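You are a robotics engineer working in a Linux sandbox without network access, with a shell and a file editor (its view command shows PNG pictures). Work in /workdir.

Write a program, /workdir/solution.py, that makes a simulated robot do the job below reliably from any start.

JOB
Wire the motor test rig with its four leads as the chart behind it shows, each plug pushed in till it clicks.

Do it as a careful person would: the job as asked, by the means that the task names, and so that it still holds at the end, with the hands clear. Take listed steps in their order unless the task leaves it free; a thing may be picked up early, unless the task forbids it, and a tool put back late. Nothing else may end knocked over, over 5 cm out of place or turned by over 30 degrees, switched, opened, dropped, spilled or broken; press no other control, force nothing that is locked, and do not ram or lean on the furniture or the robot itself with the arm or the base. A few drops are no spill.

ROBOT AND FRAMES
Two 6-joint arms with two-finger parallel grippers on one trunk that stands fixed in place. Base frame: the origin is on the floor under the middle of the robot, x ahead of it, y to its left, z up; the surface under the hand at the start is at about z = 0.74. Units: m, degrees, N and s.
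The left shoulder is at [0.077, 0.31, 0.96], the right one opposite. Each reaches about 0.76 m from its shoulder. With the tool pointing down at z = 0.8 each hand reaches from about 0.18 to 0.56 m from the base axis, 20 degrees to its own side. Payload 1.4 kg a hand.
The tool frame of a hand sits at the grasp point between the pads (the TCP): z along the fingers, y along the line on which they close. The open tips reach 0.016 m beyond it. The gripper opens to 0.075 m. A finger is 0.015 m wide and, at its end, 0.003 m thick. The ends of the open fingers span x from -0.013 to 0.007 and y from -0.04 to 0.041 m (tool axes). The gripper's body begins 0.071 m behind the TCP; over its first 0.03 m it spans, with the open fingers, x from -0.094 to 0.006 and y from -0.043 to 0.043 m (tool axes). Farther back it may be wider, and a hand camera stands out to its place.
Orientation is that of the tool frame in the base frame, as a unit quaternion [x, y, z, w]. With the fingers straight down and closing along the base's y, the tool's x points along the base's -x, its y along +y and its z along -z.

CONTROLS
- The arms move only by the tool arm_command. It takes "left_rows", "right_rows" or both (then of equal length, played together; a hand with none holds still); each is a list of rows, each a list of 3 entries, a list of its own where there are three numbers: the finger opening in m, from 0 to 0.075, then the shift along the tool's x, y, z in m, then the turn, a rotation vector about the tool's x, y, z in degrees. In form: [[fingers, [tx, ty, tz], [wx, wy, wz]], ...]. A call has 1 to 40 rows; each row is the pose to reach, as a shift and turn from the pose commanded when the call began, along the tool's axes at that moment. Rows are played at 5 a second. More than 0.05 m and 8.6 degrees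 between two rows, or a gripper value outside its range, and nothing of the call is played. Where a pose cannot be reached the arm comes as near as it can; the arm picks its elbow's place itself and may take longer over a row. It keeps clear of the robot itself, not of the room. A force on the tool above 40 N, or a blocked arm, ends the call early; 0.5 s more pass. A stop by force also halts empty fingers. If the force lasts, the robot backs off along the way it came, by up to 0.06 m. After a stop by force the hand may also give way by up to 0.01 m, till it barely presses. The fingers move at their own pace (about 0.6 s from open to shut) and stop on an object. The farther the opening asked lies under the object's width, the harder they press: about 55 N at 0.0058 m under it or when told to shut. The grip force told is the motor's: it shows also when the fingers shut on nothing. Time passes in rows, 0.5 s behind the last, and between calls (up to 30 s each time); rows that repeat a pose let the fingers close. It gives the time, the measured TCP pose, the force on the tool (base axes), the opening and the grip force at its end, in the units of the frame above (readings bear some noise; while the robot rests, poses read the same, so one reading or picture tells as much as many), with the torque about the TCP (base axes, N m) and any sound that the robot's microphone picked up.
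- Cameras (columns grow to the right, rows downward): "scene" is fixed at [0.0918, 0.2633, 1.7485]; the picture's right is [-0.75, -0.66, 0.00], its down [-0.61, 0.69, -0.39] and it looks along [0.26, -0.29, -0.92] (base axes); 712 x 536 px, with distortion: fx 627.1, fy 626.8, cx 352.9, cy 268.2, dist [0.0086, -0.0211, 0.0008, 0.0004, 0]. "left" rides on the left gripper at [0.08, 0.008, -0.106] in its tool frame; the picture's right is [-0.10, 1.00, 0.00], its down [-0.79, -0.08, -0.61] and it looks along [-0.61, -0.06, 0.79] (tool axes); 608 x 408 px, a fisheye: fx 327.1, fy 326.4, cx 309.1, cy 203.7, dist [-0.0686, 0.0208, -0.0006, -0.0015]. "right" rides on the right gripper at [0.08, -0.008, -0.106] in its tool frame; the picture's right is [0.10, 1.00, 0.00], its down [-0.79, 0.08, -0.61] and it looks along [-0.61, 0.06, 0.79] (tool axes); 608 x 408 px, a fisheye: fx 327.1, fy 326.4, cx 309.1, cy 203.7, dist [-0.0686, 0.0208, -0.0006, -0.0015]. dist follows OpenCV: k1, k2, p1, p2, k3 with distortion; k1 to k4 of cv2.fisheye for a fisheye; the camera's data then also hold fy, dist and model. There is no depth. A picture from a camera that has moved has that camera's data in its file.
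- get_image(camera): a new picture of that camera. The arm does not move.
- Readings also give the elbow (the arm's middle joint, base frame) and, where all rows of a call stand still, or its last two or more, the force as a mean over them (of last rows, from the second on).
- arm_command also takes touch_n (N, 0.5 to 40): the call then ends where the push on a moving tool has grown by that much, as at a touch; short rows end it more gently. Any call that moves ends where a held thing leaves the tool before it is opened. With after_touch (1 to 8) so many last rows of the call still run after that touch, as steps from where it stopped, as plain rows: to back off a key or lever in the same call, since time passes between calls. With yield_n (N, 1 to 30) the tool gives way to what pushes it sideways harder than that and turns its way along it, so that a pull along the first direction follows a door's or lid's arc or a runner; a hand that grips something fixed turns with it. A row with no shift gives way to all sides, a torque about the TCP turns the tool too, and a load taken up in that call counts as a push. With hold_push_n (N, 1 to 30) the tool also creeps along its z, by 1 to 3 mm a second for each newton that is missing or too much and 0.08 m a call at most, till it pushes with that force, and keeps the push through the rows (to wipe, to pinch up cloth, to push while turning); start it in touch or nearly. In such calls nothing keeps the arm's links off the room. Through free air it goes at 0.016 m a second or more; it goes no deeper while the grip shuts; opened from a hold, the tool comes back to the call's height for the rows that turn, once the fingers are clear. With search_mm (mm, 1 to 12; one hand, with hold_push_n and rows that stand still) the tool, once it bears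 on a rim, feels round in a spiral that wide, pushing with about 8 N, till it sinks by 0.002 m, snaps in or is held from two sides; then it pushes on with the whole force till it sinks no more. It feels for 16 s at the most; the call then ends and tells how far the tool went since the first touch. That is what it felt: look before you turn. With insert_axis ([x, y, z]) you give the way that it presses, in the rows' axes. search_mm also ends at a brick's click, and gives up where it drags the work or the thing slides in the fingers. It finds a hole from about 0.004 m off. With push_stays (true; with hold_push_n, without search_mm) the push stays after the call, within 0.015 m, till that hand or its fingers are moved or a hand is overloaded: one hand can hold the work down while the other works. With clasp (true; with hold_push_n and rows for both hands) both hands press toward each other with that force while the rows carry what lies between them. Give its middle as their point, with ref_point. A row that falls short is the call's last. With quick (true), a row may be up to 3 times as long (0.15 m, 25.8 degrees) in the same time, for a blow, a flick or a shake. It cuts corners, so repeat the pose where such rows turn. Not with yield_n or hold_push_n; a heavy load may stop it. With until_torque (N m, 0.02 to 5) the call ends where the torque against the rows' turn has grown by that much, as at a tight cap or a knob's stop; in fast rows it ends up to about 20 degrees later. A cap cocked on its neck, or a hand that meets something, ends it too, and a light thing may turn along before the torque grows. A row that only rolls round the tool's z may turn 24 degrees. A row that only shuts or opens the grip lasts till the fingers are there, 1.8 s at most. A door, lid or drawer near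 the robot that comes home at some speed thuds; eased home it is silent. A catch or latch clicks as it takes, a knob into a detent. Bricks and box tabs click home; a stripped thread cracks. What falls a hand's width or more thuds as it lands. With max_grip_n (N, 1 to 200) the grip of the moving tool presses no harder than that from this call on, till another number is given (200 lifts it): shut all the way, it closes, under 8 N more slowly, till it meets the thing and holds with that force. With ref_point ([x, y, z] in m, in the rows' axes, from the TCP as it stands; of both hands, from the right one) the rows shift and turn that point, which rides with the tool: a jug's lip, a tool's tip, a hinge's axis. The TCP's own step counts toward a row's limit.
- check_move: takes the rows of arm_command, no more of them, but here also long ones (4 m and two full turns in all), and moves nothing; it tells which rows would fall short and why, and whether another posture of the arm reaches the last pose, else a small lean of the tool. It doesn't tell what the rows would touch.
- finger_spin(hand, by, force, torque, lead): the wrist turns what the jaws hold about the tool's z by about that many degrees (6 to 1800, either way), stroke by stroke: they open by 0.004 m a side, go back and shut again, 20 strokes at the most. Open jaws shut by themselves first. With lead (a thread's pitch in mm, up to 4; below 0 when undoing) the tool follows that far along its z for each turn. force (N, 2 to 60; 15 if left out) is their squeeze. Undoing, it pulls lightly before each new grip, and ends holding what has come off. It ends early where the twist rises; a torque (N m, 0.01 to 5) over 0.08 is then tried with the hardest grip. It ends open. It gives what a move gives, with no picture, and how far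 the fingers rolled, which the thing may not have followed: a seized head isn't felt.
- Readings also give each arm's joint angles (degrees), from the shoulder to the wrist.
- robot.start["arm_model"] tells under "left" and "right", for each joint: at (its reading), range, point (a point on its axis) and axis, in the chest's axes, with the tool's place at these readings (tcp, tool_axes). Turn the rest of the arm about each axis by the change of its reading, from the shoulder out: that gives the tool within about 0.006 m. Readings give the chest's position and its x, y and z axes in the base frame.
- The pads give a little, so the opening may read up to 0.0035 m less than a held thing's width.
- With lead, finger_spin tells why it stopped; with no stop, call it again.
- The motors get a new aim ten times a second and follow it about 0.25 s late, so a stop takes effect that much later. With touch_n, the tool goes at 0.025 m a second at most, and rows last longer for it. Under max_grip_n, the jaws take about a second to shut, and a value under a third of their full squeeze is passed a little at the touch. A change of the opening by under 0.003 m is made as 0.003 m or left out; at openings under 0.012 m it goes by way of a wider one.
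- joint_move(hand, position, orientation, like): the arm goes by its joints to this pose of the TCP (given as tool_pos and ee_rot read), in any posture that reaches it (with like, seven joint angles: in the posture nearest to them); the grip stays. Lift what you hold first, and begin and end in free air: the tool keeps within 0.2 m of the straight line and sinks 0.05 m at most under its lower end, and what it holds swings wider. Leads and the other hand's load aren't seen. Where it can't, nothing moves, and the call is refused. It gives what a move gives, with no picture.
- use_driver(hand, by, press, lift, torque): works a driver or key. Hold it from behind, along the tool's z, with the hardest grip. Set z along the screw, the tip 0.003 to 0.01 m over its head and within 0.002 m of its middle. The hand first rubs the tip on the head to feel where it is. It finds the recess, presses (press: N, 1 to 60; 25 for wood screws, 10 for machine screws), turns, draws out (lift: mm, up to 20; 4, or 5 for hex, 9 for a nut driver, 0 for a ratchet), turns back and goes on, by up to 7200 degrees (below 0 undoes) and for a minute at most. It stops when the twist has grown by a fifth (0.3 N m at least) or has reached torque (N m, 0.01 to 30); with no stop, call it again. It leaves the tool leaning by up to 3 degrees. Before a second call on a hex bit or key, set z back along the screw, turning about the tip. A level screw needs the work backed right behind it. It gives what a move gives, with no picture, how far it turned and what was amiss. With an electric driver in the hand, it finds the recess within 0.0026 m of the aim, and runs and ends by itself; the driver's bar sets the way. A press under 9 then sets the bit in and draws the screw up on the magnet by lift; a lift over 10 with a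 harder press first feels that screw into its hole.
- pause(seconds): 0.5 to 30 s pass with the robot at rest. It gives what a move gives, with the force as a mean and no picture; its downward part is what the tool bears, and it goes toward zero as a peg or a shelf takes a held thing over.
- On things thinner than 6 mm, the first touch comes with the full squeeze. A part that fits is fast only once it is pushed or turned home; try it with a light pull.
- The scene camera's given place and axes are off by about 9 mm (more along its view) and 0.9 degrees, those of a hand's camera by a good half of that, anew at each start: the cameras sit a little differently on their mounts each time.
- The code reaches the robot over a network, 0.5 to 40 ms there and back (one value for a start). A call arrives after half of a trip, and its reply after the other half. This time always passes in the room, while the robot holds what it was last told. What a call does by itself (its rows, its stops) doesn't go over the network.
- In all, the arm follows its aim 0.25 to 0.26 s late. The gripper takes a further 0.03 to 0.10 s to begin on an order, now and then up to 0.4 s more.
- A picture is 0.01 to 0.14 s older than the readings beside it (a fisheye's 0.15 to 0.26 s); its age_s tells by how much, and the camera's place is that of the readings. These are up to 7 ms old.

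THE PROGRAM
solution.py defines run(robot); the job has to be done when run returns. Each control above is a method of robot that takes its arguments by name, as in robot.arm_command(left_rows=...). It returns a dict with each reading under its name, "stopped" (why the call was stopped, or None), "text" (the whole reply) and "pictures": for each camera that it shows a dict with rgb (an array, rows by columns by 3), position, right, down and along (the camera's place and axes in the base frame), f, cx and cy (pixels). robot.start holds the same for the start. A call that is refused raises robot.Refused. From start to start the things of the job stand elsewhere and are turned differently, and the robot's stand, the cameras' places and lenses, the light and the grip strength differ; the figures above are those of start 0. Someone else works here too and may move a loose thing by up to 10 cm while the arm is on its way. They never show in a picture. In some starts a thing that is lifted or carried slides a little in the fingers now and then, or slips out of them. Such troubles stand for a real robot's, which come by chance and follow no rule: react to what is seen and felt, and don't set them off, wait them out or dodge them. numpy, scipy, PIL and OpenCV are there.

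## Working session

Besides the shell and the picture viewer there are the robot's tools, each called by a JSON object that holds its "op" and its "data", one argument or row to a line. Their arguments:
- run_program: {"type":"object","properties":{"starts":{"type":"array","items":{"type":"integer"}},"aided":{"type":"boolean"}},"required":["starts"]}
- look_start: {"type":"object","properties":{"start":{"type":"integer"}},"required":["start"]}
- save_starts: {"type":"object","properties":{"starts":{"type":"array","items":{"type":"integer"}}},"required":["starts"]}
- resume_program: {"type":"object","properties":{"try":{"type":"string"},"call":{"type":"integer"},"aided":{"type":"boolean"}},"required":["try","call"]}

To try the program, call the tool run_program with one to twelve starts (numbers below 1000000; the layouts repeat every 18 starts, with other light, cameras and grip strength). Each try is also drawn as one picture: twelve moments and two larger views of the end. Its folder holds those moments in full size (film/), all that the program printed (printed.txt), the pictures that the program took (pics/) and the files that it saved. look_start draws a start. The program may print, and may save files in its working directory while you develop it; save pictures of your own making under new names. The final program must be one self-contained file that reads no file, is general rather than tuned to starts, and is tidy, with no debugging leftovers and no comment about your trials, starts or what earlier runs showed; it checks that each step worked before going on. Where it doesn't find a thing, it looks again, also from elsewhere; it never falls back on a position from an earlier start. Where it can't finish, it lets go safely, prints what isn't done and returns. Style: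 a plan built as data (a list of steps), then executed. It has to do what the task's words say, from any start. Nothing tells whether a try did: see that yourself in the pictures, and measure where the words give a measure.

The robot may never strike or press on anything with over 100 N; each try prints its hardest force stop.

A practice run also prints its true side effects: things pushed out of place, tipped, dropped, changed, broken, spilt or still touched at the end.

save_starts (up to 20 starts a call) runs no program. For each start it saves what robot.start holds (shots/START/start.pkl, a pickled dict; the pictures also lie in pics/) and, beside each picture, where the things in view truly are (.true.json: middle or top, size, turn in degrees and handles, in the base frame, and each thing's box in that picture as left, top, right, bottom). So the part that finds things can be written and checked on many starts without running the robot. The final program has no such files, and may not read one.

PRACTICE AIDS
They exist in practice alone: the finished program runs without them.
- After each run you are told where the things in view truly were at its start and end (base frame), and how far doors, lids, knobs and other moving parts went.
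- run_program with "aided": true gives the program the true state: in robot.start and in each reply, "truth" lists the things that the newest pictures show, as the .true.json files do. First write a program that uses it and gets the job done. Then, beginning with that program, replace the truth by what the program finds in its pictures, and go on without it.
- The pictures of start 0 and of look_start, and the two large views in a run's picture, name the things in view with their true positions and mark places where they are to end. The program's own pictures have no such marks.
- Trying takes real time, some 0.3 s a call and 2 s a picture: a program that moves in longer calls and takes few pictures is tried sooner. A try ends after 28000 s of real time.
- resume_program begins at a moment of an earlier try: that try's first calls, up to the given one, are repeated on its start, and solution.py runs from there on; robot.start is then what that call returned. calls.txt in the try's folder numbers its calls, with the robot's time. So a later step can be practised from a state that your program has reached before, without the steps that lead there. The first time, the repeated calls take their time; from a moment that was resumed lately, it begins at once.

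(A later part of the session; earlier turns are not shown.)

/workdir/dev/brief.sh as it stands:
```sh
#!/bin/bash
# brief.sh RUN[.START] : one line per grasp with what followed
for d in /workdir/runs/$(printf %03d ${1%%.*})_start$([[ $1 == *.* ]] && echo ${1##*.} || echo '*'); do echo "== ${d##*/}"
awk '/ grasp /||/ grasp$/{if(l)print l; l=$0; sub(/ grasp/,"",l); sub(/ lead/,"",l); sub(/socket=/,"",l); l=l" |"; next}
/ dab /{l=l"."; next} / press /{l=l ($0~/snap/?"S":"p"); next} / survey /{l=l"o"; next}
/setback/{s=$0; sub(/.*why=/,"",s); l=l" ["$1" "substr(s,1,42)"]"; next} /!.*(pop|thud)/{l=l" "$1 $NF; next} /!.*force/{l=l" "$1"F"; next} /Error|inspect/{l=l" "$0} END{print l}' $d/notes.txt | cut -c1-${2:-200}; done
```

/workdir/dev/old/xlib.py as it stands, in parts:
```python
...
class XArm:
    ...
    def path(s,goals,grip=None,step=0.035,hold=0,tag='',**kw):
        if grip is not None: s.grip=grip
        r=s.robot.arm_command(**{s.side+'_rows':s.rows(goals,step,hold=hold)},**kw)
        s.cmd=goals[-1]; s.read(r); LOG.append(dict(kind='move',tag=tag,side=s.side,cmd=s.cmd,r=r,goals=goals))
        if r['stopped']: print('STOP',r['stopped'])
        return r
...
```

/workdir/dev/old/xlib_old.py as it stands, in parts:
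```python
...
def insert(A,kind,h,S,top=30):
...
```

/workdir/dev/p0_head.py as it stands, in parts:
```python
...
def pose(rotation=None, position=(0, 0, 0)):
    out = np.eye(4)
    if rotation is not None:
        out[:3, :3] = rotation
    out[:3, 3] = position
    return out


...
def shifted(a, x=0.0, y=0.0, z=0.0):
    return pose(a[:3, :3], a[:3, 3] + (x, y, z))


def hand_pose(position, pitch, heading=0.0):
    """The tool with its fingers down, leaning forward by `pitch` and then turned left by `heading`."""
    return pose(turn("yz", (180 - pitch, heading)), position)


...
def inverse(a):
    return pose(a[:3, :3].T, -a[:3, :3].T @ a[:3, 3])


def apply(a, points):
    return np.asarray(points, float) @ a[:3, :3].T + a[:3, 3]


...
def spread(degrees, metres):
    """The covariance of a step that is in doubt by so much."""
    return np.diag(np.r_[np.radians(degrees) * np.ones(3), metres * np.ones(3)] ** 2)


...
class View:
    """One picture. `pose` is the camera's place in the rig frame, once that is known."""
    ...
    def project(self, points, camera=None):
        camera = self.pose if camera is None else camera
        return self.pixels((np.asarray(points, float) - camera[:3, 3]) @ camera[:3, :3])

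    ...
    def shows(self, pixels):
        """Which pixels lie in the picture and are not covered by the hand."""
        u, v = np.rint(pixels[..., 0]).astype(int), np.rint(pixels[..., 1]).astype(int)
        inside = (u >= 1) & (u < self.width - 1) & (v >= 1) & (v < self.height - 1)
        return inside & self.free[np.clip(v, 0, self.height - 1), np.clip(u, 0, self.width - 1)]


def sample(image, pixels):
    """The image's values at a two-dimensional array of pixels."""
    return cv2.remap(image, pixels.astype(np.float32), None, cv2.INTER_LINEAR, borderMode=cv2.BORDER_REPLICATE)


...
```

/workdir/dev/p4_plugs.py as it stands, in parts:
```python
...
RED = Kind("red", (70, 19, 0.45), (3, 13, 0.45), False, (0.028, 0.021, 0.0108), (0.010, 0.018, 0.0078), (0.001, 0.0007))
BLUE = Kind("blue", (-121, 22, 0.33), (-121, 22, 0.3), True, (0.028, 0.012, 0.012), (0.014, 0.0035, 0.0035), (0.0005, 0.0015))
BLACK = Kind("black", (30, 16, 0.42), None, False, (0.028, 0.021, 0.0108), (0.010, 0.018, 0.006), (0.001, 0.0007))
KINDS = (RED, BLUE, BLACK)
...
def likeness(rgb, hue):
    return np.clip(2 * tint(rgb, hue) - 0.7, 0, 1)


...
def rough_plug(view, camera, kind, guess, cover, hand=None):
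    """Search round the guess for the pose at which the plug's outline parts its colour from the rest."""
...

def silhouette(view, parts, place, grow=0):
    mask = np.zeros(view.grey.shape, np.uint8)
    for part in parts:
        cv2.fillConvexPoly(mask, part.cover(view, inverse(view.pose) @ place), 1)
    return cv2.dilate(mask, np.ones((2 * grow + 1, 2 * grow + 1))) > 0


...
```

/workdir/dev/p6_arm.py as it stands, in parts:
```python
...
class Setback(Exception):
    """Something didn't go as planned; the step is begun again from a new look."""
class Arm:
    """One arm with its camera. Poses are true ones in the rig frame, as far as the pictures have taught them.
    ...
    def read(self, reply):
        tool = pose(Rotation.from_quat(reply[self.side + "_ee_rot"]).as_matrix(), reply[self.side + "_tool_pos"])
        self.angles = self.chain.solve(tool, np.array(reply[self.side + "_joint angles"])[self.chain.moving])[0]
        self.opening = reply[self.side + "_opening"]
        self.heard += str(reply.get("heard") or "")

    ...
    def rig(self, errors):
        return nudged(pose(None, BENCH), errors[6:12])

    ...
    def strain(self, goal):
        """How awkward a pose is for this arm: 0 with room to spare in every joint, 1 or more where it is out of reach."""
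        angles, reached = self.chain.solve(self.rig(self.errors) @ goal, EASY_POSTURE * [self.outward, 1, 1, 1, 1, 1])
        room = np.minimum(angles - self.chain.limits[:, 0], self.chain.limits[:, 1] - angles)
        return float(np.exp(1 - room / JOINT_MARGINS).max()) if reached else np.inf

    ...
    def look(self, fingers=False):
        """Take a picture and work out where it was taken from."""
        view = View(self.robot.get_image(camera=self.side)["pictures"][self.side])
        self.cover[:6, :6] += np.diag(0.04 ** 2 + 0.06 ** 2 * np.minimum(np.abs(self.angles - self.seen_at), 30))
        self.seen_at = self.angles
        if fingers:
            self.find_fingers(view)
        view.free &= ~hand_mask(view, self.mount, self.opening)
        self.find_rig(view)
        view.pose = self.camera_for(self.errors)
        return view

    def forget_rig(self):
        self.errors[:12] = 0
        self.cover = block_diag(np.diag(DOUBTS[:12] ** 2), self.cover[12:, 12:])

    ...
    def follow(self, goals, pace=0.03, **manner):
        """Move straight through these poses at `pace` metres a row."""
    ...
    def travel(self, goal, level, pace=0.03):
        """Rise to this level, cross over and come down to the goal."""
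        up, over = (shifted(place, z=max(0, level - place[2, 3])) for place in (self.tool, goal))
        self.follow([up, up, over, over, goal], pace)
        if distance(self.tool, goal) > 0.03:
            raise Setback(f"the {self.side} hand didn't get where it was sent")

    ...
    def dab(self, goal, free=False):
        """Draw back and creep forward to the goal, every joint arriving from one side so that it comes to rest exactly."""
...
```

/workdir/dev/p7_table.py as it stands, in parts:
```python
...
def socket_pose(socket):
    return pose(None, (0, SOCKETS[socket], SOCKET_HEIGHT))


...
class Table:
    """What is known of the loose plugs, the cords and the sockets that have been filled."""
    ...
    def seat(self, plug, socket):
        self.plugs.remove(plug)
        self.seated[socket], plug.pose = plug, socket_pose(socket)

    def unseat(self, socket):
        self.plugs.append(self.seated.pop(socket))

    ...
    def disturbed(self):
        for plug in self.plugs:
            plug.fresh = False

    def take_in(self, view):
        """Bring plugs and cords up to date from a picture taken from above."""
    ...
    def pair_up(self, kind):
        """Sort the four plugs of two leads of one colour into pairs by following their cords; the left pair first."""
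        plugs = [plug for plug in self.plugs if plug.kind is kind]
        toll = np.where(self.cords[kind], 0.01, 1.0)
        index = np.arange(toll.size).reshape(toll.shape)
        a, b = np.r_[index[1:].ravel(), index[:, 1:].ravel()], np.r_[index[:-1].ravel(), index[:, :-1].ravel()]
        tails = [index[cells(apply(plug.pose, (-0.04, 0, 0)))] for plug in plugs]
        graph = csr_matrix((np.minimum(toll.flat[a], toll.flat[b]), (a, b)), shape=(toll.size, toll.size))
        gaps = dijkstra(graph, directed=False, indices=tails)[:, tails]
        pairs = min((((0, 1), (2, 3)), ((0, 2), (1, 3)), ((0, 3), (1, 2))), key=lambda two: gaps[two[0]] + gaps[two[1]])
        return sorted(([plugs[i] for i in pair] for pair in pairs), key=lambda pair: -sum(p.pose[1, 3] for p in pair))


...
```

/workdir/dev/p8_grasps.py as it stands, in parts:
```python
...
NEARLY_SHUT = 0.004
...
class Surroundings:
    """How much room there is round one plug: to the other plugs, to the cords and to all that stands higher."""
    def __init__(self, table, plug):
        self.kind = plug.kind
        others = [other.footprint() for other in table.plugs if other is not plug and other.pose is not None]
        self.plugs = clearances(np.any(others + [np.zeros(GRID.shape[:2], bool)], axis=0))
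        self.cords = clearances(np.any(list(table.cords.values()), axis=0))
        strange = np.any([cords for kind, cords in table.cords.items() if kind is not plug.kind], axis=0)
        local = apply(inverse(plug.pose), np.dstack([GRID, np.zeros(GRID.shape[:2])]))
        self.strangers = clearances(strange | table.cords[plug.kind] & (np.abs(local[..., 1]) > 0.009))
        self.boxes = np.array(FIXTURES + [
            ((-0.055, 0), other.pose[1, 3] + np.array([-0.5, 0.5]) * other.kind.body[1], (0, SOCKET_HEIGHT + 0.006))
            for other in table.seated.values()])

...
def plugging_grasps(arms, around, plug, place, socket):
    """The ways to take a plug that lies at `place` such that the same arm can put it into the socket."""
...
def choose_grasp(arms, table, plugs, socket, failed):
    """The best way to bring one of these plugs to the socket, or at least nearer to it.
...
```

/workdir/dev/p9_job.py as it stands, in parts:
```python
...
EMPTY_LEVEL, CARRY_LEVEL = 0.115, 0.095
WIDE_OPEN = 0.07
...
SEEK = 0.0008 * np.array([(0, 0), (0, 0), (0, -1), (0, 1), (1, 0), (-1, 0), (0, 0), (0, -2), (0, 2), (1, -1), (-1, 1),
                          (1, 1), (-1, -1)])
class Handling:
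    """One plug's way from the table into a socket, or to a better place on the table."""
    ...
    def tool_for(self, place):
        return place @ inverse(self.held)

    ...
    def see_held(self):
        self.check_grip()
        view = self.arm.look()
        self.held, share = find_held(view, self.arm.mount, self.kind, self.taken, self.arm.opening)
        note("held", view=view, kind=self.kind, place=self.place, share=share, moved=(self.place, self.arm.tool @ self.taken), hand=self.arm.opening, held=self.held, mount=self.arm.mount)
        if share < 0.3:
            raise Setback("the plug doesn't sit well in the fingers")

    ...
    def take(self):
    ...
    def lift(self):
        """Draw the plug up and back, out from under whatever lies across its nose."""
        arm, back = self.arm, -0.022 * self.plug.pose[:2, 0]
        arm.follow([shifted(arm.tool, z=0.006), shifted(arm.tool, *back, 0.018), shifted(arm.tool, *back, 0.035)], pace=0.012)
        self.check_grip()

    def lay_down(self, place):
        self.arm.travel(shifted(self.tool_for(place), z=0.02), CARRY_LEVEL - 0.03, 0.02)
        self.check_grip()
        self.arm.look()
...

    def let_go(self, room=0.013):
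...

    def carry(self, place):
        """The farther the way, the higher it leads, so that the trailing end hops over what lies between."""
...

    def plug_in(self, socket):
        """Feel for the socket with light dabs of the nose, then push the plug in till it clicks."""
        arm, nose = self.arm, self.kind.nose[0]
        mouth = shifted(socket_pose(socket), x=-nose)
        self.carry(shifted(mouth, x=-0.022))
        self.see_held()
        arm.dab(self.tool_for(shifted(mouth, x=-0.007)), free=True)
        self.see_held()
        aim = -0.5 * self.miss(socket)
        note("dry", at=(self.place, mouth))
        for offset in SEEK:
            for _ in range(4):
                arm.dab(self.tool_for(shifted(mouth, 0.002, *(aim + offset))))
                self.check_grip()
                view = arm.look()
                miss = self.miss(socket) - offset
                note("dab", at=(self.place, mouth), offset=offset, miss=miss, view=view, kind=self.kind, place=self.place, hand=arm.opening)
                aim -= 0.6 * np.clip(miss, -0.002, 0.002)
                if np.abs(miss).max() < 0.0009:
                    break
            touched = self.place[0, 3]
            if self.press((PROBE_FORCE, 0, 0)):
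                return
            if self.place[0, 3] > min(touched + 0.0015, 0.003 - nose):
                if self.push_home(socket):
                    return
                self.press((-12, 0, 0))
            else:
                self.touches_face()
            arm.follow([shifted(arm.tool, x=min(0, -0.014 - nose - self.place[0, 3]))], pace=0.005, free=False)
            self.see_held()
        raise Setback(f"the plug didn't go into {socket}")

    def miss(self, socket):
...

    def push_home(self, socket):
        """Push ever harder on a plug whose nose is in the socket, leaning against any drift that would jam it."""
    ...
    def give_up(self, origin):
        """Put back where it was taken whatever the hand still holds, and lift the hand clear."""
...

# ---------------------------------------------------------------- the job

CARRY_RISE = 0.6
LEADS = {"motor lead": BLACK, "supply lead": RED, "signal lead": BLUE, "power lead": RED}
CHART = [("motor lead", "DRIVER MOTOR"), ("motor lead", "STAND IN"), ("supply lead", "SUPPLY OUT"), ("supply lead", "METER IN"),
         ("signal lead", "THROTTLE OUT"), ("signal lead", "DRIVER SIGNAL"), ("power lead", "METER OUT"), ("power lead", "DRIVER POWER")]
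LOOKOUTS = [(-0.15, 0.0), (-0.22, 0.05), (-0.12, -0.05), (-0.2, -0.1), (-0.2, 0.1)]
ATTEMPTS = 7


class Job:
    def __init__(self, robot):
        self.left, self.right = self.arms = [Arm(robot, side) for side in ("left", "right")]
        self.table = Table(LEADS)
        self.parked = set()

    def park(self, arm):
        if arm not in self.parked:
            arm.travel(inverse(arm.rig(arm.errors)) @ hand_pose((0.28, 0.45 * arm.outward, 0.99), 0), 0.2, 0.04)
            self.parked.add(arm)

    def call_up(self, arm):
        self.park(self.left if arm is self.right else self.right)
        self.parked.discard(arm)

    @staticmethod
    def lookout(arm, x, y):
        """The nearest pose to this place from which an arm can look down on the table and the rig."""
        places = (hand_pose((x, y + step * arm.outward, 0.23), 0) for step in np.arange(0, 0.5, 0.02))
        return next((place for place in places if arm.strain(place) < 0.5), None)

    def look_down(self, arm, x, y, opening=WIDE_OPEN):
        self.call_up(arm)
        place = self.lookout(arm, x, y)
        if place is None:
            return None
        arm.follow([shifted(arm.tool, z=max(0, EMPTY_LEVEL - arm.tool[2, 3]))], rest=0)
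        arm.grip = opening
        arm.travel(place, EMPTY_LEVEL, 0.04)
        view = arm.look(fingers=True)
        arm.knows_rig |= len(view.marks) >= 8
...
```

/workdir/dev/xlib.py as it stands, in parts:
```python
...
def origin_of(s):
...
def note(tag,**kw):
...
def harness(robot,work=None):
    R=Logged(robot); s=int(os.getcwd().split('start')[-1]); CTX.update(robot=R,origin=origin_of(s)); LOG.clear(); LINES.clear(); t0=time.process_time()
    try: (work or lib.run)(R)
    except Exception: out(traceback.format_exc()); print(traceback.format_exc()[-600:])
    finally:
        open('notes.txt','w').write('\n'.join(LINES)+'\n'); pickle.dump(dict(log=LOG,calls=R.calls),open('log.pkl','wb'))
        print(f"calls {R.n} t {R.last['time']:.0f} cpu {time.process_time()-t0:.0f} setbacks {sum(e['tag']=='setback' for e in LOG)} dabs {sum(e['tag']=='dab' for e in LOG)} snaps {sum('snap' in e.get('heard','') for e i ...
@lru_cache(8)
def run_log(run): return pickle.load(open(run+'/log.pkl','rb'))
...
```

View /workdir/view/a.png

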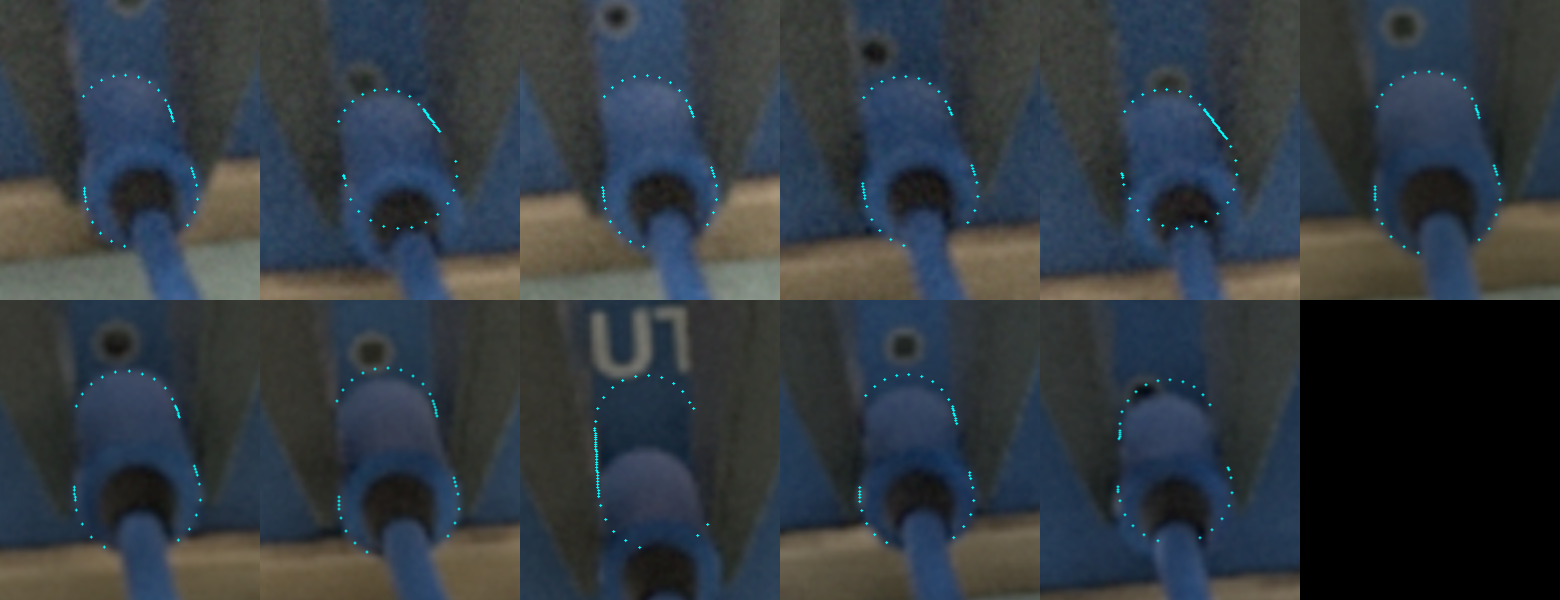

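```bash
cd /workdir/dev; python - <<'E'
s=open('p4_plugs.py').read()
s=s.replace('''def silhouette(''','''def find_seated(view, kind, home):
    """How far a plug stands out of the socket at `home`: None if the picture doesn't show it, infinite if there is no plug."""
    back = [[(-kind.body[0] + along, across, kind.body[2] / 3) for along in (0.003, 0.006, 0.009) for across in (-0.003, 0, 0.003)]]
    if not view.shows(view.project(apply(home, [(0, 0, 0), (-0.045, -0.012, 0), (-0.045, 0.012, 0)]))).all():
        return None
    place = rough_plug(view, view.pose, kind, home, spread(0.5, (0.005, 0.0005, 0.0005)))
    there = sample(likeness(view.rgb, kind.hue), view.project(apply(place, back))).mean() > 0.4
    return home[0, 3] - place[0, 3] if there else np.inf


def silhouette(''')
open('p4_plugs.py','w').write(s)

s=open('p6_arm.py').read()
s=s.replace('''        view = View(self.robot.get_image(camera=self.side)["pictures"][self.side])
''','''        reply = self.robot.get_image(camera=self.side)
        self.heard += str(reply.get("heard") or "")
        view = View(reply["pictures"][self.side])
''')
open('p6_arm.py','w').write(s)

s=open('p9_job.py').read()
s=s.replace('''        if share < 0.3:
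            raise Setback("the plug doesn't sit well in the fingers")''','''        if share < 0.45:
            raise Setback("the plug doesn't sit well in the fingers")''')
a=s.index('        arm, nose = self.arm, self.kind.nose[0]\n'); b=s.index('        for offset in SEEK:')
s=s[:a]+'''        arm, nose = self.arm, self.kind.nose[0]
        mouth = shifted(socket_pose(socket), x=-nose)
        # In front of a module of its own colour a plug doesn't show; raised, it has the white chart behind it.
        front = next(module[3] for module in MODULES if module[1] < SOCKETS[socket] < module[0])
        rise = 0.085 if likeness(np.array(front), self.kind.hue) > 0.5 else 0.0
        self.carry(shifted(mouth, x=-0.022, z=rise))
        self.see_held()
        if rise:
            arm.follow([self.tool_for(shifted(mouth, x=-0.022))], pace=0.02)
            arm.look()
        arm.dab(self.tool_for(shifted(mouth, x=-0.007)), free=True)
        arm.look()
        aim = -0.5 * self.miss(socket)
        note("dry", at=(self.place, mouth))
'''+s[b:]
s=s.replace('''            arm.follow([shifted(arm.tool, x=min(0, -0.014 - nose - self.place[0, 3]))], pace=0.005, free=False)
            self.see_held()
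''','''            clear = shifted(arm.tool, x=min(0, -0.014 - nose - self.place[0, 3]))
            arm.follow([clear, shifted(clear, z=rise)], pace=0.01, free=False)
            self.see_held()
            if rise:
                arm.follow([clear], pace=0.02)
''')
a=s.index('# ---------------------------------------------------------------- the job')
s=s[:a]+'''# ---------------------------------------------------------------- the job

CARRY_RISE = 0.6
LEADS = {"motor lead": BLACK, "supply lead": RED, "signal lead": BLUE, "power lead": RED}
CHART = [("motor lead", "STAND IN"), ("motor lead", "DRIVER MOTOR"), ("supply lead", "SUPPLY OUT"), ("supply lead", "METER IN"),
         ("signal lead", "THROTTLE OUT"), ("signal lead", "DRIVER SIGNAL"), ("power lead", "METER OUT"), ("power lead", "DRIVER POWER")]
LOOKOUTS = [(-0.15, 0.0), (-0.22, 0.05), (-0.12, -0.05), (-0.2, -0.1), (-0.2, 0.1)]
ATTEMPTS = 6


class Job:
    def __init__(self, robot):
        self.left, self.right = self.arms = [Arm(robot, side) for side in ("left", "right")]
        self.table = Table(LEADS)
        self.parked, self.found, self.inspected = set(), set(), True

    def park(self, arm):
        if arm not in self.parked:
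            arm.travel(inverse(arm.rig(arm.errors)) @ hand_pose((0.28, 0.45 * arm.outward, 0.99), 0), 0.2, 0.04)
            self.parked.add(arm)

    def call_up(self, arm):
        self.park(self.left if arm is self.right else self.right)
        self.parked.discard(arm)

    @staticmethod
    def lookout(arm, x, y):
        """The nearest pose to this place from which an arm can look down on the table and the rig."""
        places = (hand_pose((x, y + step * arm.outward, 0.23), 0) for step in np.arange(0, 0.5, 0.02))
        return next((place for place in places if arm.strain(place) < 0.5), None)

    def look_down(self, arm, x, y, opening=WIDE_OPEN):
        self.call_up(arm)
        place = self.lookout(arm, x, y)
        if place is None:
            return None
        arm.grip = opening
        arm.travel(place, EMPTY_LEVEL, 0.04)
        view = arm.look(fingers=True)
        arm.knows_rig |= len(view.marks) >= 8
        if not arm.knows_rig:
            arm.forget_rig()
            return None
        self.table.take_in(view)
        note("survey", view=view, table=self.table)
        return view

    def handiest(self, y):
        return min(self.arms, key=lambda arm: 0.1 * (arm in self.parked) - y * arm.outward)

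    def survey(self):
        """Find the rig with both hands' cameras, and the leads before it."""
        for x, aside in LOOKOUTS:
            if self.found == set(KINDS) and all(arm.knows_rig for arm in self.arms):
                return
            for arm in (self.right, self.left):
                self.look_down(arm, x, aside + 0.13 * arm.outward, NEARLY_SHUT)
            for kind in set(KINDS) - self.found:
                if all(plug.fresh for plug in self.table.plugs if plug.kind is kind):
                    self.table.pair_up(kind)
                    self.found.add(kind)

    def find(self, plugs, socket):
        """Those of the plugs that can be seen now, looked for where they should be and then all over the table."""
        other_end = self.table.other_end(plugs[0])
        expected = min((plug.pose[1, 3] for plug in plugs), key=lambda y: abs(y - SOCKETS[socket]))
        if other_end not in plugs:
            expected = np.clip(expected, other_end.pose[1, 3] - 0.2, other_end.pose[1, 3] + 0.2)
        nearby = [(x, expected + aside) for x, aside in LOOKOUTS[:3]]
        for count, (x, y) in enumerate(nearby + list(product((-0.14, -0.22), (0.17, 0.0, -0.17)))):
            if (all if count < 2 else any)(plug.fresh for plug in plugs):
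                break
            y = np.clip(y, -0.22, 0.22)
            self.look_down(self.handiest(y), x, y, (WIDE_OPEN, NEARLY_SHUT)[count % 2])
        return [plug for plug in plugs if plug.fresh]

    def connect(self, lead, socket):
        """Put a loose end of this lead into the socket."""
        failed = []
        for _ in range(ATTEMPTS):
            if socket in self.table.seated or LEADS[lead] not in self.found:
                return
            plugs = self.find([plug for plug in self.table.plugs if plug.lead == lead], socket)
            grasp = choose_grasp([arm for arm in self.arms if arm.knows_rig], self.table, plugs, socket, failed)
            note("grasp", grasp=grasp, socket=socket)
            if grasp is None:
                return
            grasp.arm.heard = ""
            if not self.handle(grasp, socket):
                failed.append((grasp.plug, grasp.hold))
            if "pop" in grasp.arm.heard:
                self.inspect()

    def handle(self, grasp, socket):
        """Take a plug and bring it where the grasp is meant to; tells whether that worked."""
        self.call_up(grasp.arm)
        self.table.disturbed()
        self.inspected = False
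        handling = Handling(grasp)
        try:
            handling.take()
            if grasp.target is not None:
                handling.lift()
                handling.lay_down(grasp.target)
                return True
            if socket not in self.table.seated:
                handling.lift()
                handling.plug_in(socket)
            elif not handling.push_home(socket):
                handling.let_go()
                return False
            self.table.seat(grasp.plug, socket)
            handling.let_go()
            return True
        except Setback as setback:
            note("setback", why=setback)
            try:
                handling.give_up(grasp.plug.pose)
            except Setback:
                handling.let_go()
            return False

    def inspect(self):
        """Look at every socket that was filled. A plug that stands out is pushed home; one that is gone counts as loose."""
        gaps = {}
        for (x, aside), opening in zip(LOOKOUTS, (WIDE_OPEN, NEARLY_SHUT) * 2):
            for y in (0.13, -0.13):
                unseen = [socket for socket in self.table.seated if socket not in gaps and abs(SOCKETS[socket] - y) < 0.17]
                view = unseen and not self.inspected and self.look_down(self.handiest(y), x, y + aside, opening)
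                for socket in unseen if view else []:
                    gap = find_seated(view, self.table.seated[socket].kind, socket_pose(socket))
                    if gap is not None:
                        gaps[socket] = gap
        note("inspect", gaps={k[-5:]: round(v * 1000, 1) for k, v in gaps.items()})
        self.inspected = True
        for socket, gap in gaps.items():
            plug = self.table.seated[socket]
            if gap == np.inf:
                self.table.unseat(socket)
            elif gap > 0.003:
                plug.pose, plug.doubt = shifted(socket_pose(socket), x=-gap), spread(2, 0.001)
                grasps = plugging_grasps(self.arms, Surroundings(self.table, plug), plug, plug.pose, socket)
                self.handle(min(grasps, key=lambda grasp: grasp.cost), socket)

    def withdraw(self):
        for arm in self.arms:
            self.park(arm)


def run(robot):
    job = Job(robot)
    wiring = [(job.survey,)] + [(job.connect, lead, socket) for lead, socket in CHART] + [(job.inspect,)]
    plan = 3 * wiring + [(job.withdraw,)]
    for action, *details in plan:
        try:
            action(*details)
        except Setback as setback:
            print("Setback:", setback)
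    for lead, socket in CHART:
        if socket not in job.table.seated:
            print(f"Not done: the {lead} isn't in {socket}.")
'''
open('p9_job.py','w').write(s)

s=open('p7_table.py').read()
s=s.replace('''        self.plugs.remove(plug)
        self.seated[socket], plug.pose''','''        self.plugs = [other for other in self.plugs if other is not plug]
        self.seated[socket], plug.pose''')
s=s.replace('''        """Sort the four plugs of two leads of one colour into pairs by following their cords; the left pair first."""
        plugs = [plug for plug in self.plugs if plug.kind is kind]
''','''        """Sort the four plugs of two leads of one colour into pairs by following their cords; the left pair first."""
        plugs = [plug for plug in self.plugs if plug.kind is kind]
        if len(plugs) < 4:
            return
''')
s=s.replace('''        return sorted(([plugs[i] for i in pair] for pair in pairs), key=lambda pair: -sum(p.pose[1, 3] for p in pair))
''','''        pairs = sorted(pairs, key=lambda pair: -sum(plugs[i].pose[1, 3] for i in pair))
        for lead, (a, b) in zip([plug.lead for plug in plugs[::2]], pairs):
            plugs[a].lead = plugs[b].lead = lead
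''')
open('p7_table.py','w').write(s)
s=open('p8_grasps.py').read()
s=s.replace("            for other in table.seated.values()])","            for other in table.seated.values() if other is not plug])")
open('p8_grasps.py','w').write(s)
s=open('xlib.py').read()
s=s.replace('''        print(f"calls {R.n}''','''        print(verdict(R,s),f"calls {R.n}''')
s=s.replace('''@lru_cache(8)''','''def verdict(R,s):
    T=[t for t in R.truth or [] if 'plug' in t['name']]; o=origin_of(s)
    return 'seen in:%d'%sum(any(np.abs(np.array(t['centre'])-o-(-0.012,y,0.042)).max()<0.0025 for t in T) for y in SOCKETS.values())
@lru_cache(8)''')
open('xlib.py','w').write(s)
E
cat > ../solution.py <<'E'
import sys; sys.path.insert(0,'/workdir/dev')
import xlib
def run(robot): xlib.harness(robot)
E
grep -h survey ../runs/018_start1/notes.txt | head -6 | cut -c1-200; python -c "import xlib"
```

```text
4 survey m12 sup(-36,58,-14) sup(-66,-265,23) sig(-67,-134,-15) pow(-89,-212,22) pow(-37,39,-0)
8 survey m14 mot(-68,206,24) mot(-55,182,38) sup(-36,56,-16) sup(-66,-265,23) sig(-67,-134,-15) pow(-89,-212,22) pow(-37,37,-3)
12 survey m6 mot(-68,206,24) mot(-55,182,38) sup(-36,58,-12) sup(-66,-266,24) sig(-67,-135,-15) pow(-89,-213,23) pow(-36,38,-1)
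16 survey m5 mot(-68,206,23) mot(-55,182,38) sup(-35,56,-15) sup(-66,-266,24) sig(-67,-135,-15) pow(-89,-213,23) pow(-36,37,-2)
20 survey m17 mot(-68,206,23) mot(-55,182,38) sup(-35,56,-15) sup(-65,-267,24) sig(-67,-134,-15) sig(-52,-79,-15) pow(-88,-213,24) pow(-38,38,5)
24 survey m14 mot(-69,207,24) mot(-56,182,38) sup(-36,56,-15) sup(-65,-267,24) sig(-67,-134,-15) sig(-52,-79,-15) pow(-88,-213,24) pow(-38,37,-2)
```

{"op": "run_program", "data": {
  "starts": [0,3,4,6],
  "aided": true
}}

```text
start 0: the program ran to its end; ended at 1034 s after 607 calls; force stops 2, the hardest at 40 N; side effects: none; picture: runs/019_start0/film.png
truly, at the start (base frame, m): red lead middle [0.333, 0.035, 0.743]; red lead plug middle [0.436, 0.068, 0.745], turned -87.0 degrees; red lead plug middle [0.438, 0.01, 0.745], turned -87.0 degrees; red lead middle [0.285, -0.237, 0.743]; red lead plug middle [0.392, -0.221, 0.745], turned -97.0 degrees; red lead plug middle [0.385, -0.279, 0.745], turned -97.0 degrees; blue lead middle [0.269, -0.138, 0.743]; blue lead plug middle [0.37, -0.094, 0.746], turned -82.0 degrees; blue lead plug middle [0.379, -0.152, 0.746], turned -82.0 degrees; black lead middle [0.272, 0.209, 0.743]; black lead plug middle [0.38, 0.202, 0.745], turned -110.0 degrees; black lead plug middle [0.361, 0.147, 0.745], turned -109.0 degrees; arm board middle [0.397, -0.425, 0.748], turned -90.0 degrees; orange motor arm middle [0.3, -0.423, 0.771], turned -88.0 degrees; blue motor arm middle [0.365, -0.423, 0.771], turned -89.0 degrees; orange motor arm middle [0.429, -0.423, 0.771], turned -91.0 degrees
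truly, at the end (base frame, m): red lead middle [0.377, 0.117, 0.767]; red lead plug middle [0.477, 0.185, 0.782], turned -90.0 degrees; red lead plug middle [0.477, 0.051, 0.782], turned -90.0 degrees; red lead middle [0.385, -0.051, 0.774]; red lead plug middle [0.477, -0.104, 0.782], turned -90.0 degrees; red lead plug middle [0.477, 0.001, 0.783], turned -90.0 degrees; blue lead middle [0.381, 0.031, 0.764]; blue lead plug middle [0.479, 0.11, 0.782], turned -90.0 degrees; blue lead plug middle [0.479, -0.054, 0.782], turned -90.0 degrees; black lead middle [0.374, -0.192, 0.769]; black lead plug middle [0.477, -0.154, 0.782], turned -90.0 degrees; black lead plug middle [0.477, -0.23, 0.782], turned -90.0 degrees; orange motor arm middle [0.3, -0.423, 0.771], turned -88.0 degrees; blue motor arm middle [0.365, -0.423, 0.771], turned -89.0 degrees; orange motor arm middle [0.429, -0.423, 0.771], turned -91.0 degrees; arm board middle [0.397, -0.425, 0.748], turned -90.0 degrees
Not done: the signal lead isn't in THROTTLE OUT.
seen in:8 calls 607 t 1034 cpu 46 setbacks 4 dabs 18 snaps 8

start 3: the program ran to its end; ended at 1269 s after 697 calls; force stops 5, the hardest at 40 N; side effects: none; picture: runs/019_start3/film.png
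truly, at the start (base frame, m): red lead middle [0.359, 0.077, 0.746]; red lead plug middle [0.432, 0.157, 0.745], turned -59.0 degrees; red lead plug middle [0.463, 0.108, 0.746], turned -58.0 degrees; red lead middle [0.363, -0.074, 0.743]; red lead plug middle [0.471, -0.078, 0.745], turned -107.0 degrees; red lead plug middle [0.454, -0.133, 0.745], turned -107.0 degrees; blue lead middle [0.361, 0.041, 0.743]; blue lead plug middle [0.473, 0.052, 0.746], turned -97.0 degrees; blue lead plug middle [0.46, -0.003, 0.746], turned -98.0 degrees; black lead middle [0.374, 0.216, 0.743]; black lead plug middle [0.467, 0.271, 0.745], turned -75.0 degrees; black lead plug middle [0.482, 0.215, 0.745], turned -75.0 degrees; orange motor arm middle [0.35, -0.323, 0.771], turned -88.0 degrees; arm board middle [0.447, -0.325, 0.748], turned -90.0 degrees; blue motor arm middle [0.415, -0.323, 0.771], turned -89.0 degrees; spare anticlockwise propeller middle [0.08, 0.543, 0.606], turned 0.0 degrees
truly, at the end (base frame, m): red lead middle [0.427, 0.219, 0.765]; red lead plug middle [0.527, 0.285, 0.781], turned -90.0 degrees; red lead plug middle [0.527, 0.151, 0.781], turned -91.0 degrees; red lead middle [0.435, 0.06, 0.773]; red lead plug middle [0.503, 0.141, 0.75], turned -50.0 degrees; red lead plug middle [0.524, 0.098, 0.781], turned -81.0 degrees; blue lead middle [0.442, 0.111, 0.778]; blue lead plug middle [0.529, 0.21, 0.782], turned -90.0 degrees; blue lead plug middle [0.529, 0.046, 0.782], turned -90.0 degrees; black lead middle [0.435, -0.06, 0.788]; black lead plug middle [0.526, -0.053, 0.782], turned -93.0 degrees; black lead plug middle [0.527, -0.13, 0.782], turned -91.0 degrees; orange motor arm middle [0.35, -0.323, 0.771], turned -88.0 degrees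; blue motor arm middle [0.415, -0.323, 0.771], turned -89.0 degrees; orange motor arm middle [0.479, -0.323, 0.771], turned -91.0 degrees; arm board middle [0.447, -0.325, 0.748], turned -90.0 degrees
Setback: the left hand didn't get where it was sent
Setback: the left hand didn't get where it was sent
Setback: the left hand didn't get where it was sent
Setback: the left hand didn't get where it was sent
Setback: the left hand didn't get where it was sent
Setback: the left hand didn't get where it was sent
Setback: the left hand didn't get where it was sent
Setback: the left hand didn't get where it was sent
Not done: the signal lead isn't in THROTTLE OUT.
Not done: the power lead isn't in METER OUT.
Not done: the power lead isn't in DRIVER POWER.
seen in:6 calls 697 t 1269 cpu 81 setbacks 10 dabs 32 snaps 8

start 4: the program ran to its end; ended at 982 s after 543 calls; force stops 5, the hardest at 40 N; side effects: none; picture: runs/019_start4/film.png
truly, at the start (base frame, m): red lead middle [0.269, 0.047, 0.743]; red lead plug middle [0.376, 0.066, 0.745], turned -95.0 degrees; red lead plug middle [0.37, 0.008, 0.745], turned -95.0 degrees; red lead middle [0.283, -0.194, 0.745]; red lead plug middle [0.388, -0.194, 0.746], turned -105.0 degrees; red lead plug middle [0.383, -0.228, 0.745], turned -94.0 degrees; blue lead middle [0.308, -0.118, 0.743]; blue lead plug middle [0.398, -0.051, 0.746], turned -66.0 degrees; blue lead plug middle [0.417, -0.105, 0.746], turned -70.0 degrees; black lead middle [0.271, 0.2, 0.743]; black lead plug middle [0.379, 0.209, 0.745], turned -100.0 degrees; black lead plug middle [0.368, 0.152, 0.745], turned -100.0 degrees; arm board middle [0.397, -0.425, 0.748], turned -90.0 degrees; orange motor arm middle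 [0.3, -0.423, 0.771], turned -88.0 degrees; blue motor arm middle [0.365, -0.423, 0.771], turned -89.0 degrees; orange motor arm middle [0.429, -0.423, 0.771], turned -91.0 degrees
truly, at the end (base frame, m): red lead middle [0.377, 0.118, 0.768]; red lead plug middle [0.477, 0.185, 0.781], turned -90.0 degrees; red lead plug middle [0.477, 0.051, 0.783], turned -90.0 degrees; red lead middle [0.375, -0.052, 0.767]; red lead plug middle [0.477, 0.001, 0.782], turned -90.0 degrees; red lead plug middle [0.477, -0.104, 0.781], turned -90.0 degrees; blue lead middle [0.38, 0.03, 0.769]; blue lead plug middle [0.479, 0.11, 0.782], turned -90.0 degrees; blue lead plug middle [0.479, -0.054, 0.782], turned -90.0 degrees; black lead middle [0.374, -0.186, 0.77]; black lead plug middle [0.477, -0.154, 0.782], turned -90.0 degrees; black lead plug middle [0.477, -0.23, 0.781], turned -90.0 degrees; orange motor arm middle [0.3, -0.423, 0.771], turned -88.0 degrees; blue motor arm middle [0.365, -0.423, 0.771], turned -89.0 degrees; orange motor arm middle [0.429, -0.423, 0.771], turned -91.0 degrees; arm board middle [0.397, -0.425, 0.748], turned -90.0 degrees
Not done: the supply lead isn't in METER IN.
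seen in:8 calls 543 t 982 cpu 43 setbacks 4 dabs 15 snaps 8

start 6: the program ran to its end; ended at 1830 s after 945 calls; force stops 2, the hardest at 40 N; side effects: none; picture: runs/019_start6/film.png
truly, at the start (base frame, m): red lead middle [0.317, 0.033, 0.743]; red lead plug middle [0.421, 0.064, 0.745], turned -89.0 degrees; red lead plug middle [0.422, 0.006, 0.745], turned -89.0 degrees; red lead middle [0.315, -0.234, 0.743]; red lead plug middle [0.422, -0.217, 0.745], turned -96.0 degrees; red lead plug middle [0.416, -0.275, 0.745], turned -96.0 degrees; blue lead middle [0.292, -0.096, 0.743]; blue lead plug middle [0.402, -0.08, 0.746], turned -97.0 degrees; blue lead plug middle [0.395, -0.138, 0.746], turned -97.0 degrees; black lead middle [0.296, 0.121, 0.743]; black lead plug middle [0.383, 0.187, 0.745], turned -69.0 degrees; black lead plug middle [0.404, 0.133, 0.745], turned -68.0 degrees; arm board middle [0.397, -0.425, 0.748], turned -90.0 degrees; orange motor arm middle [0.3, -0.423, 0.771], turned -88.0 degrees; blue motor arm middle [0.365, -0.423, 0.771], turned -89.0 degrees; orange motor arm middle [0.429, -0.423, 0.771], turned -91.0 degrees
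truly, at the end (base frame, m): red lead middle [0.385, 0.088, 0.774]; red lead plug middle [0.477, 0.185, 0.782], turned -89.0 degrees; red lead plug middle [0.477, 0.051, 0.781], turned -89.0 degrees; red lead middle [0.393, -0.025, 0.772]; red lead plug middle [0.477, -0.103, 0.782], turned -92.0 degrees; red lead plug middle [0.475, -0.001, 0.781], turned -83.0 degrees; blue lead middle [0.405, 0.039, 0.766]; blue lead plug middle [0.479, -0.054, 0.782], turned -90.0 degrees; blue lead plug middle [0.478, 0.11, 0.782], turned -90.0 degrees; black lead middle [0.374, -0.193, 0.771]; black lead plug middle [0.477, -0.154, 0.782], turned -89.0 degrees; black lead plug middle [0.477, -0.23, 0.782], turned -90.0 degrees; orange motor arm middle [0.3, -0.423, 0.771], turned -88.0 degrees; blue motor arm middle [0.365, -0.423, 0.771], turned -89.0 degrees; orange motor arm middle [0.429, -0.423, 0.771], turned -91.0 degrees; arm board middle [0.397, -0.425, 0.748], turned -90.0 degrees
Not done: the signal lead isn't in THROTTLE OUT.
Not done: the power lead isn't in METER OUT.
seen in:7 calls 945 t 1830 cpu 127 setbacks 28 dabs 14 snaps 8
```

```bash
cd /workdir/dev; ./brief.sh 19 230
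```

```text
== 019_start0
oo
6 motor right at(-116,167,-20) H38/-24 op41 as0 enNone c0.34 STAND IN |....pSo
41 motor right at(-101,-57,61) H32/-23 op41 as0 en0 c0.39 DRIVER MOTOR |.ppSo
68 supply left at(-40,93,3) H38/-24 op41 as0 enNone c0.14 SUPPLY OUT | [82 something keeps the fingers from getting d]o
86 supply left at(-40,93,4) H32/-23 op41 as0 enNone c0.18 SUPPLY OUT |.pSo
114 supply left at(-57,79,-40) H38/-24 op41 as0 enNone c0.15 METER IN |.ppSo
140 signal left at(-102,-104,-3) H38/-24 op20 as0 enNone c0.27 THROTTLE OUT |...pSo
171 signal left at(-110,-65,-62) H38/-24 op32 as0 enNone c0.07 DRIVER SIGNAL |..pSo
198 power right at(-83,-198,-7) H32/-23 op41 as0 en12 c0.74 METER OUT | [207 the plug isn't where it was seen]o
211 power right at(-90,-256,-8) H32/-23 op41 as0 enNone c0.37 METER OUT |..pSo
239 power left at(-73,-61,-72) H44/-24 op35 as-4 enNone c0.74 DRIVER POWER |....pSooooo 284 inspect gaps={'ER IN': np.float64(5.7), 'E OUT': np.float64(17.3), 'IGNAL': np.float64(-3.0), 'MOTOR': np.float64(2.1), 'POWER': np.float6
503 THROTTLE OUT |oooo 514 inspect gaps={'ER IN': np.float64(5.5), 'IGNAL': np.float64(-3.3), 'MOTOR': np.float64(2.4), 'POWER': np.float64(3.7), 'Y OUT': np.float64(0.7), 'R OUT': np.float64(5.4), 'ND IN': np.float64(4.2)}pppppp 
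== 019_start3
oooo
12 motor left at(-46,142,14) H44/-24 op41 as0 enNone c0.77 STAND IN | [27 something keeps the fingers from getting d]o
31 motor left at(-45,142,15) H44/-24 op41 as0 enNone c0.77 STAND IN |...pSo
58 motor right at(-153,-40,72) H38/-24 op41 as0 en-3 c0.51 DRIVER MOTOR |.pSo
90 supply left at(-96,87,33) H38/-24 op41 as0 enNone c0.14 SUPPLY OUT |..pSo
115 supply left at(-67,72,-45) H38/-24 op41 as0 enNone c0.15 METER IN |...ppSo
144 signal left at(-56,-25,-3) H38/-24 op32 as0 enNone c0.10 THROTTLE OUT |...ppSo
177 signal left at(-75,-74,-51) H38/-24 op32 as0 enNone c0.05 DRIVER SIGNAL |..ppSo
213 power left at(-72,-214,-19) H38/-24 op41 as0 en18 c0.10 METER OUT | [230 something keeps the fingers from getting d]o
235 power left at(-73,-213,-18) H44/-24 op41 as0 en9 c0.52 METER OUT | !251pop...p...pSoooo 286 inspect gaps={'ER IN': np.float64(5.1), 'E OUT': inf, 'IGNAL': np.float64(-2.7), 'ND IN': inf, 'MOTOR': np.float64(3.0), 'R OUT': inf,
334 power left at(-61,-64,-68) H25/-44 op16 as0 en-9 c1.99 to(-87,-130,-50) METER OUT | [341 the plug isn't where it was seen]oo
347 METER OUT |oo
352 DRIVER POWER |oooo 363 inspect gaps={'ER IN': np.float64(6.2), 'IGNAL': np.float64(-2.2), 'MOTOR': np.float64(3.3), 'Y OUT': np.float64(4.9)}pppppppppp !408Fppppppppo
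442 motor right at(-39,-117,-59) H38/-24 op41 as0 en18 c0.86 STAND IN | [450 the plug isn't where it was seen]o
454 motor right at(-18,-98,-8) H25/-44 op16 as0 en0 c1.84 to(-106,60,60) STAND IN |o
473 motor right at(-78,12,75) H44/-24 op35 as4 en0 c1.02 STAND IN | [490 something keeps the fingers from getting d]o
494 motor right at(-79,15,71) H32/-23 op29 as0 en-3 c0.82 STAND IN |....ppSooooooooo
551 THROTTLE OUT |oo
556 power right at(-168,96,84) H44/-24 op41 as0 en9 c0.57 METER OUT | [558 the right hand didn't get where it was sen]oo
565 power right at(-168,96,88) H38/-24 op41 as0 en12 c0.64 METER OUT | [573 the plug isn't where it was seen]oo
580 power right at(-177,93,90) H44/-24 op41 as0 en6 c0.57 METER OUT |....p !613Fp !615Fp !617Fp !619Fpppp....p [640 the plug doesn't sit well in the fingers]oo
651 power right at(-165,73,86) H38/-24 op41 as0 enNone c0.30 METER OUT | [653 the right hand didn't get where it was sen]oo
660 power left at(-166,74,87) H0/-15 op41 as0 enNone c1.15 to(-221,-105,-102) METER OUT | [678 the left hand didn't get where it was sent] !681thud
== 019_start4
oo
6 motor right at(-108,174,-10) H38/-24 op41 as0 enNone c0.28 STAND IN |..ppSo
36 motor right at(-142,-69,69) H32/-23 op41 as0 en9 c0.90 DRIVER MOTOR |.ppSo
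64 supply left at(-100,88,-4) H38/-24 op41 as0 enNone c0.24 SUPPLY OUT |.ppSo
89 supply left at(-99,56,-58) H38/-24 op41 as0 enNone c0.23 METER IN |.pSo
112 signal left at(-72,-43,14) H38/-24 op32 as0 enNone c0.10 THROTTLE OUT |.pSo
138 signal left at(-67,-67,-49) H38/-24 op32 as0 enNone c0.06 DRIVER SIGNAL |...pSoo
169 power left at(-87,-172,-15) H38/-24 op34 as0 enNone c0.19 METER OUT |...pSo
199 power left at(-90,-179,-59) H38/-24 op34 as0 en0 c0.27 DRIVER POWER |...pSooooo 241 inspect gaps={'ER IN': np.float64(5.5), 'E OUT': np.float64(19.5), 'IGNAL': np.float64(-2.7), 'MOTOR': np.float64(2.3), 'POWER': np.float64(3.
447 METER IN |ooooo 462 inspect gaps={'E OUT': np.float64(18.0), 'IGNAL': np.float64(-3.1), 'MOTOR': np.float64(2.1), 'POWER': np.float64(3.3), 'R OUT': np.float64(5.4), 'ND IN': np.float64(4.1), 'Y OUT': np.float64(1.2)} [465 the
== 019_start6
oo
6 motor right at(-74,161,22) H38/-24 op41 as0 enNone c0.15 STAND IN |..ppSo
37 motor right at(-134,-57,71) H32/-23 op41 as0 en-3 c0.78 DRIVER MOTOR |.pSo
66 supply left at(-57,89,10) H38/-24 op41 as0 enNone c0.21 SUPPLY OUT |.ppSo
91 supply right at(-62,78,-38) H38/-24 op41 as0 enNone c0.14 METER IN |....pSo
128 signal left at(-73,-68,0) H38/-24 op32 as0 enNone c0.10 THROTTLE OUT | [144 the plug doesn't sit well in the fingers]o
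153 signal left at(-82,-60,12) H25/-44 op28 as0 en0 c1.33 to(-99,70,23) THROTTLE OUT | [170 the fingers don't hold the plug as they sh]o
175 signal left at(-83,-44,33) H32/-23 op32 as0 enNone c1.19 THROTTLE OUT |.ppppSo
213 signal left at(-127,-5,-87) H38/-24 op32 as0 enNone c0.10 DRIVER SIGNAL |.pSo
240 power right at(-60,-252,-8) H32/-23 op41 as0 enNone c0.26 METER OUT |.pSoooo
271 DRIVER POWER |oooo 282 inspect gaps={'ER IN': np.float64(5.3), 'E OUT': inf, 'IGNAL': np.float64(-2.6), 'MOTOR': np.float64(1.6), 'Y OUT': np.float64(3.3), 'R OUT': inf, 'ND IN': np.float64(2.2)} [297 something keeps the finge
347 THROTTLE OUT |oo
352 power left at(-13,44,4) H25/-44 op16 as0 en3 c1.89 to(-75,165,43) METER OUT | [368 something keeps the fingers from getting d]oo
374 power right at(-16,36,-10) H25/-44 op16 as0 en0 c1.64 to(-75,165,43) METER OUT | [376 the right hand didn't get where it was sen]oo
383 power left at(-15,38,-5) H25/-44 op16 as0 en0 c1.47 to(-75,165,43) METER OUT | [392 the fingers don't hold the plug as they sh]oo
398 power right at(-16,39,-9) H25/-44 op22 as-4 en0 c2.08 to(-75,165,43) METER OUT | [416 the right hand didn't get where it was sen]oo
423 power right at(-45,127,34) H44/-24 op35 as4 en18 c0.57 METER OUT | [425 the right hand didn't get where it was sen]oo
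432 power right at(-46,127,33) H38/-24 op35 as4 en21 c0.37 METER OUT | [450 something keeps the fingers from getting d]oo
457 power right at(-41,124,33) H25/-44 op16 as0 en24 c1.34 to(-75,165,43) DRIVER POWER | [459 the right hand didn't get where it was sen]oo
466 power right at(-40,125,32) H38/-24 op29 as0 en12 c1.13 DRIVER POWER | [468 the right hand didn't get where it was sen]oo
475 power left at(-43,124,32) H44/-24 op35 as4 en12 c1.04 DRIVER POWER | [482 the plug isn't where it was seen]oo
488 power left at(-39,123,33) H25/-44 op16 as0 en24 c1.70 to(-75,165,43) DRIVER POWER | [501 the fingers don't hold the plug as they sh]oo
509 power right at(-48,132,34) H32/-23 op29 as0 en12 c0.80 DRIVER POWER | [526 something keeps the fingers from getting d]oo
533 power right at(-46,135,35) H38/-24 op34 as0 en15 c0.73 DRIVER POWER | [535 the right hand didn't get where it was sen]ooooo 552 inspect gaps={'ER IN': np.float64(6.8), 'IGNAL': np.float64(-2.3), 'MOTOR': np.float64(1.4), 'ND I
613 signal left at(-114,100,135) H0/-13b op20 as0 en0 c1.69 to(-110,155,62) THROTTLE OUT | [620 the plug isn't where it was seen]oooo
630 signal left at(-125,91,-155) H0/-38b op28 as0 en-18 c1.27 to(-110,155,62) THROTTLE OUT | [638 the plug isn't where it was seen]ooooooooo
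661 THROTTLE OUT |oo
666 power right at(-45,131,33) H32/-23 op34 as0 en9 c0.76 METER OUT | [668 the right hand didn't get where it was sen]oo
675 power right at(-43,132,31) H38/-24 op29 as0 en9 c0.70 METER OUT | [692 something keeps the fingers from getting d]oo
699 power right at(-41,132,31) H44/-24 op29 as0 en9 c0.82 METER OUT | [701 the right hand didn't get where it was sen]oo
708 power left at(-41,132,32) H25/-44 op28 as0 en12 c1.55 to(-75,165,43) METER OUT | [718 the fingers don't hold the plug as they sh]oo
724 power left at(-42,132,32) H0/-43 op21 as0 en12 c1.38 to(-75,165,43) METER OUT | [740 something keeps the fingers from getting d]oo
746 power right at(-39,131,31) H38/-24 op35 as4 en6 c0.94 METER OUT | [748 the right hand didn't get where it was sen]oo
755 power left at(-38,131,31) H44/-24 op35 as4 en9 c1.07 DRIVER POWER | [771 something keeps the fingers from getting d]oo
777 power right at(-37,131,32) H32/-23 op35 as4 en6 c1.19 DRIVER POWER | [779 the right hand didn't get where it was sen]oo
786 power left at(-36,132,31) H25/-44 op28 as0 en15 c1.59 to(-75,165,43) DRIVER POWER | [804 something keeps the fingers from getting d]oo
810 power left at(-33,129,27) H25/-44 op16 as0 en15 c1.41 to(-75,165,43) DRIVER POWER |oo
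829 power right at(-75,162,46) H38/-24 op41 as0 en0 c0.08 DRIVER POWER | [831 the right hand didn't get where it was sen]oo
838 power right at(-75,162,46) H38/-24 op41 as0 en0 c0.08 DRIVER POWER |...pSoooo 877 inspect gaps={'ER IN': np.float64(5.6), 'IGNAL': np.float64(-2.4), 'MOTOR': np.float64(1.5), 'POWER': np.float64(3.2), 'Y OUT': np.float64(4.1),
```

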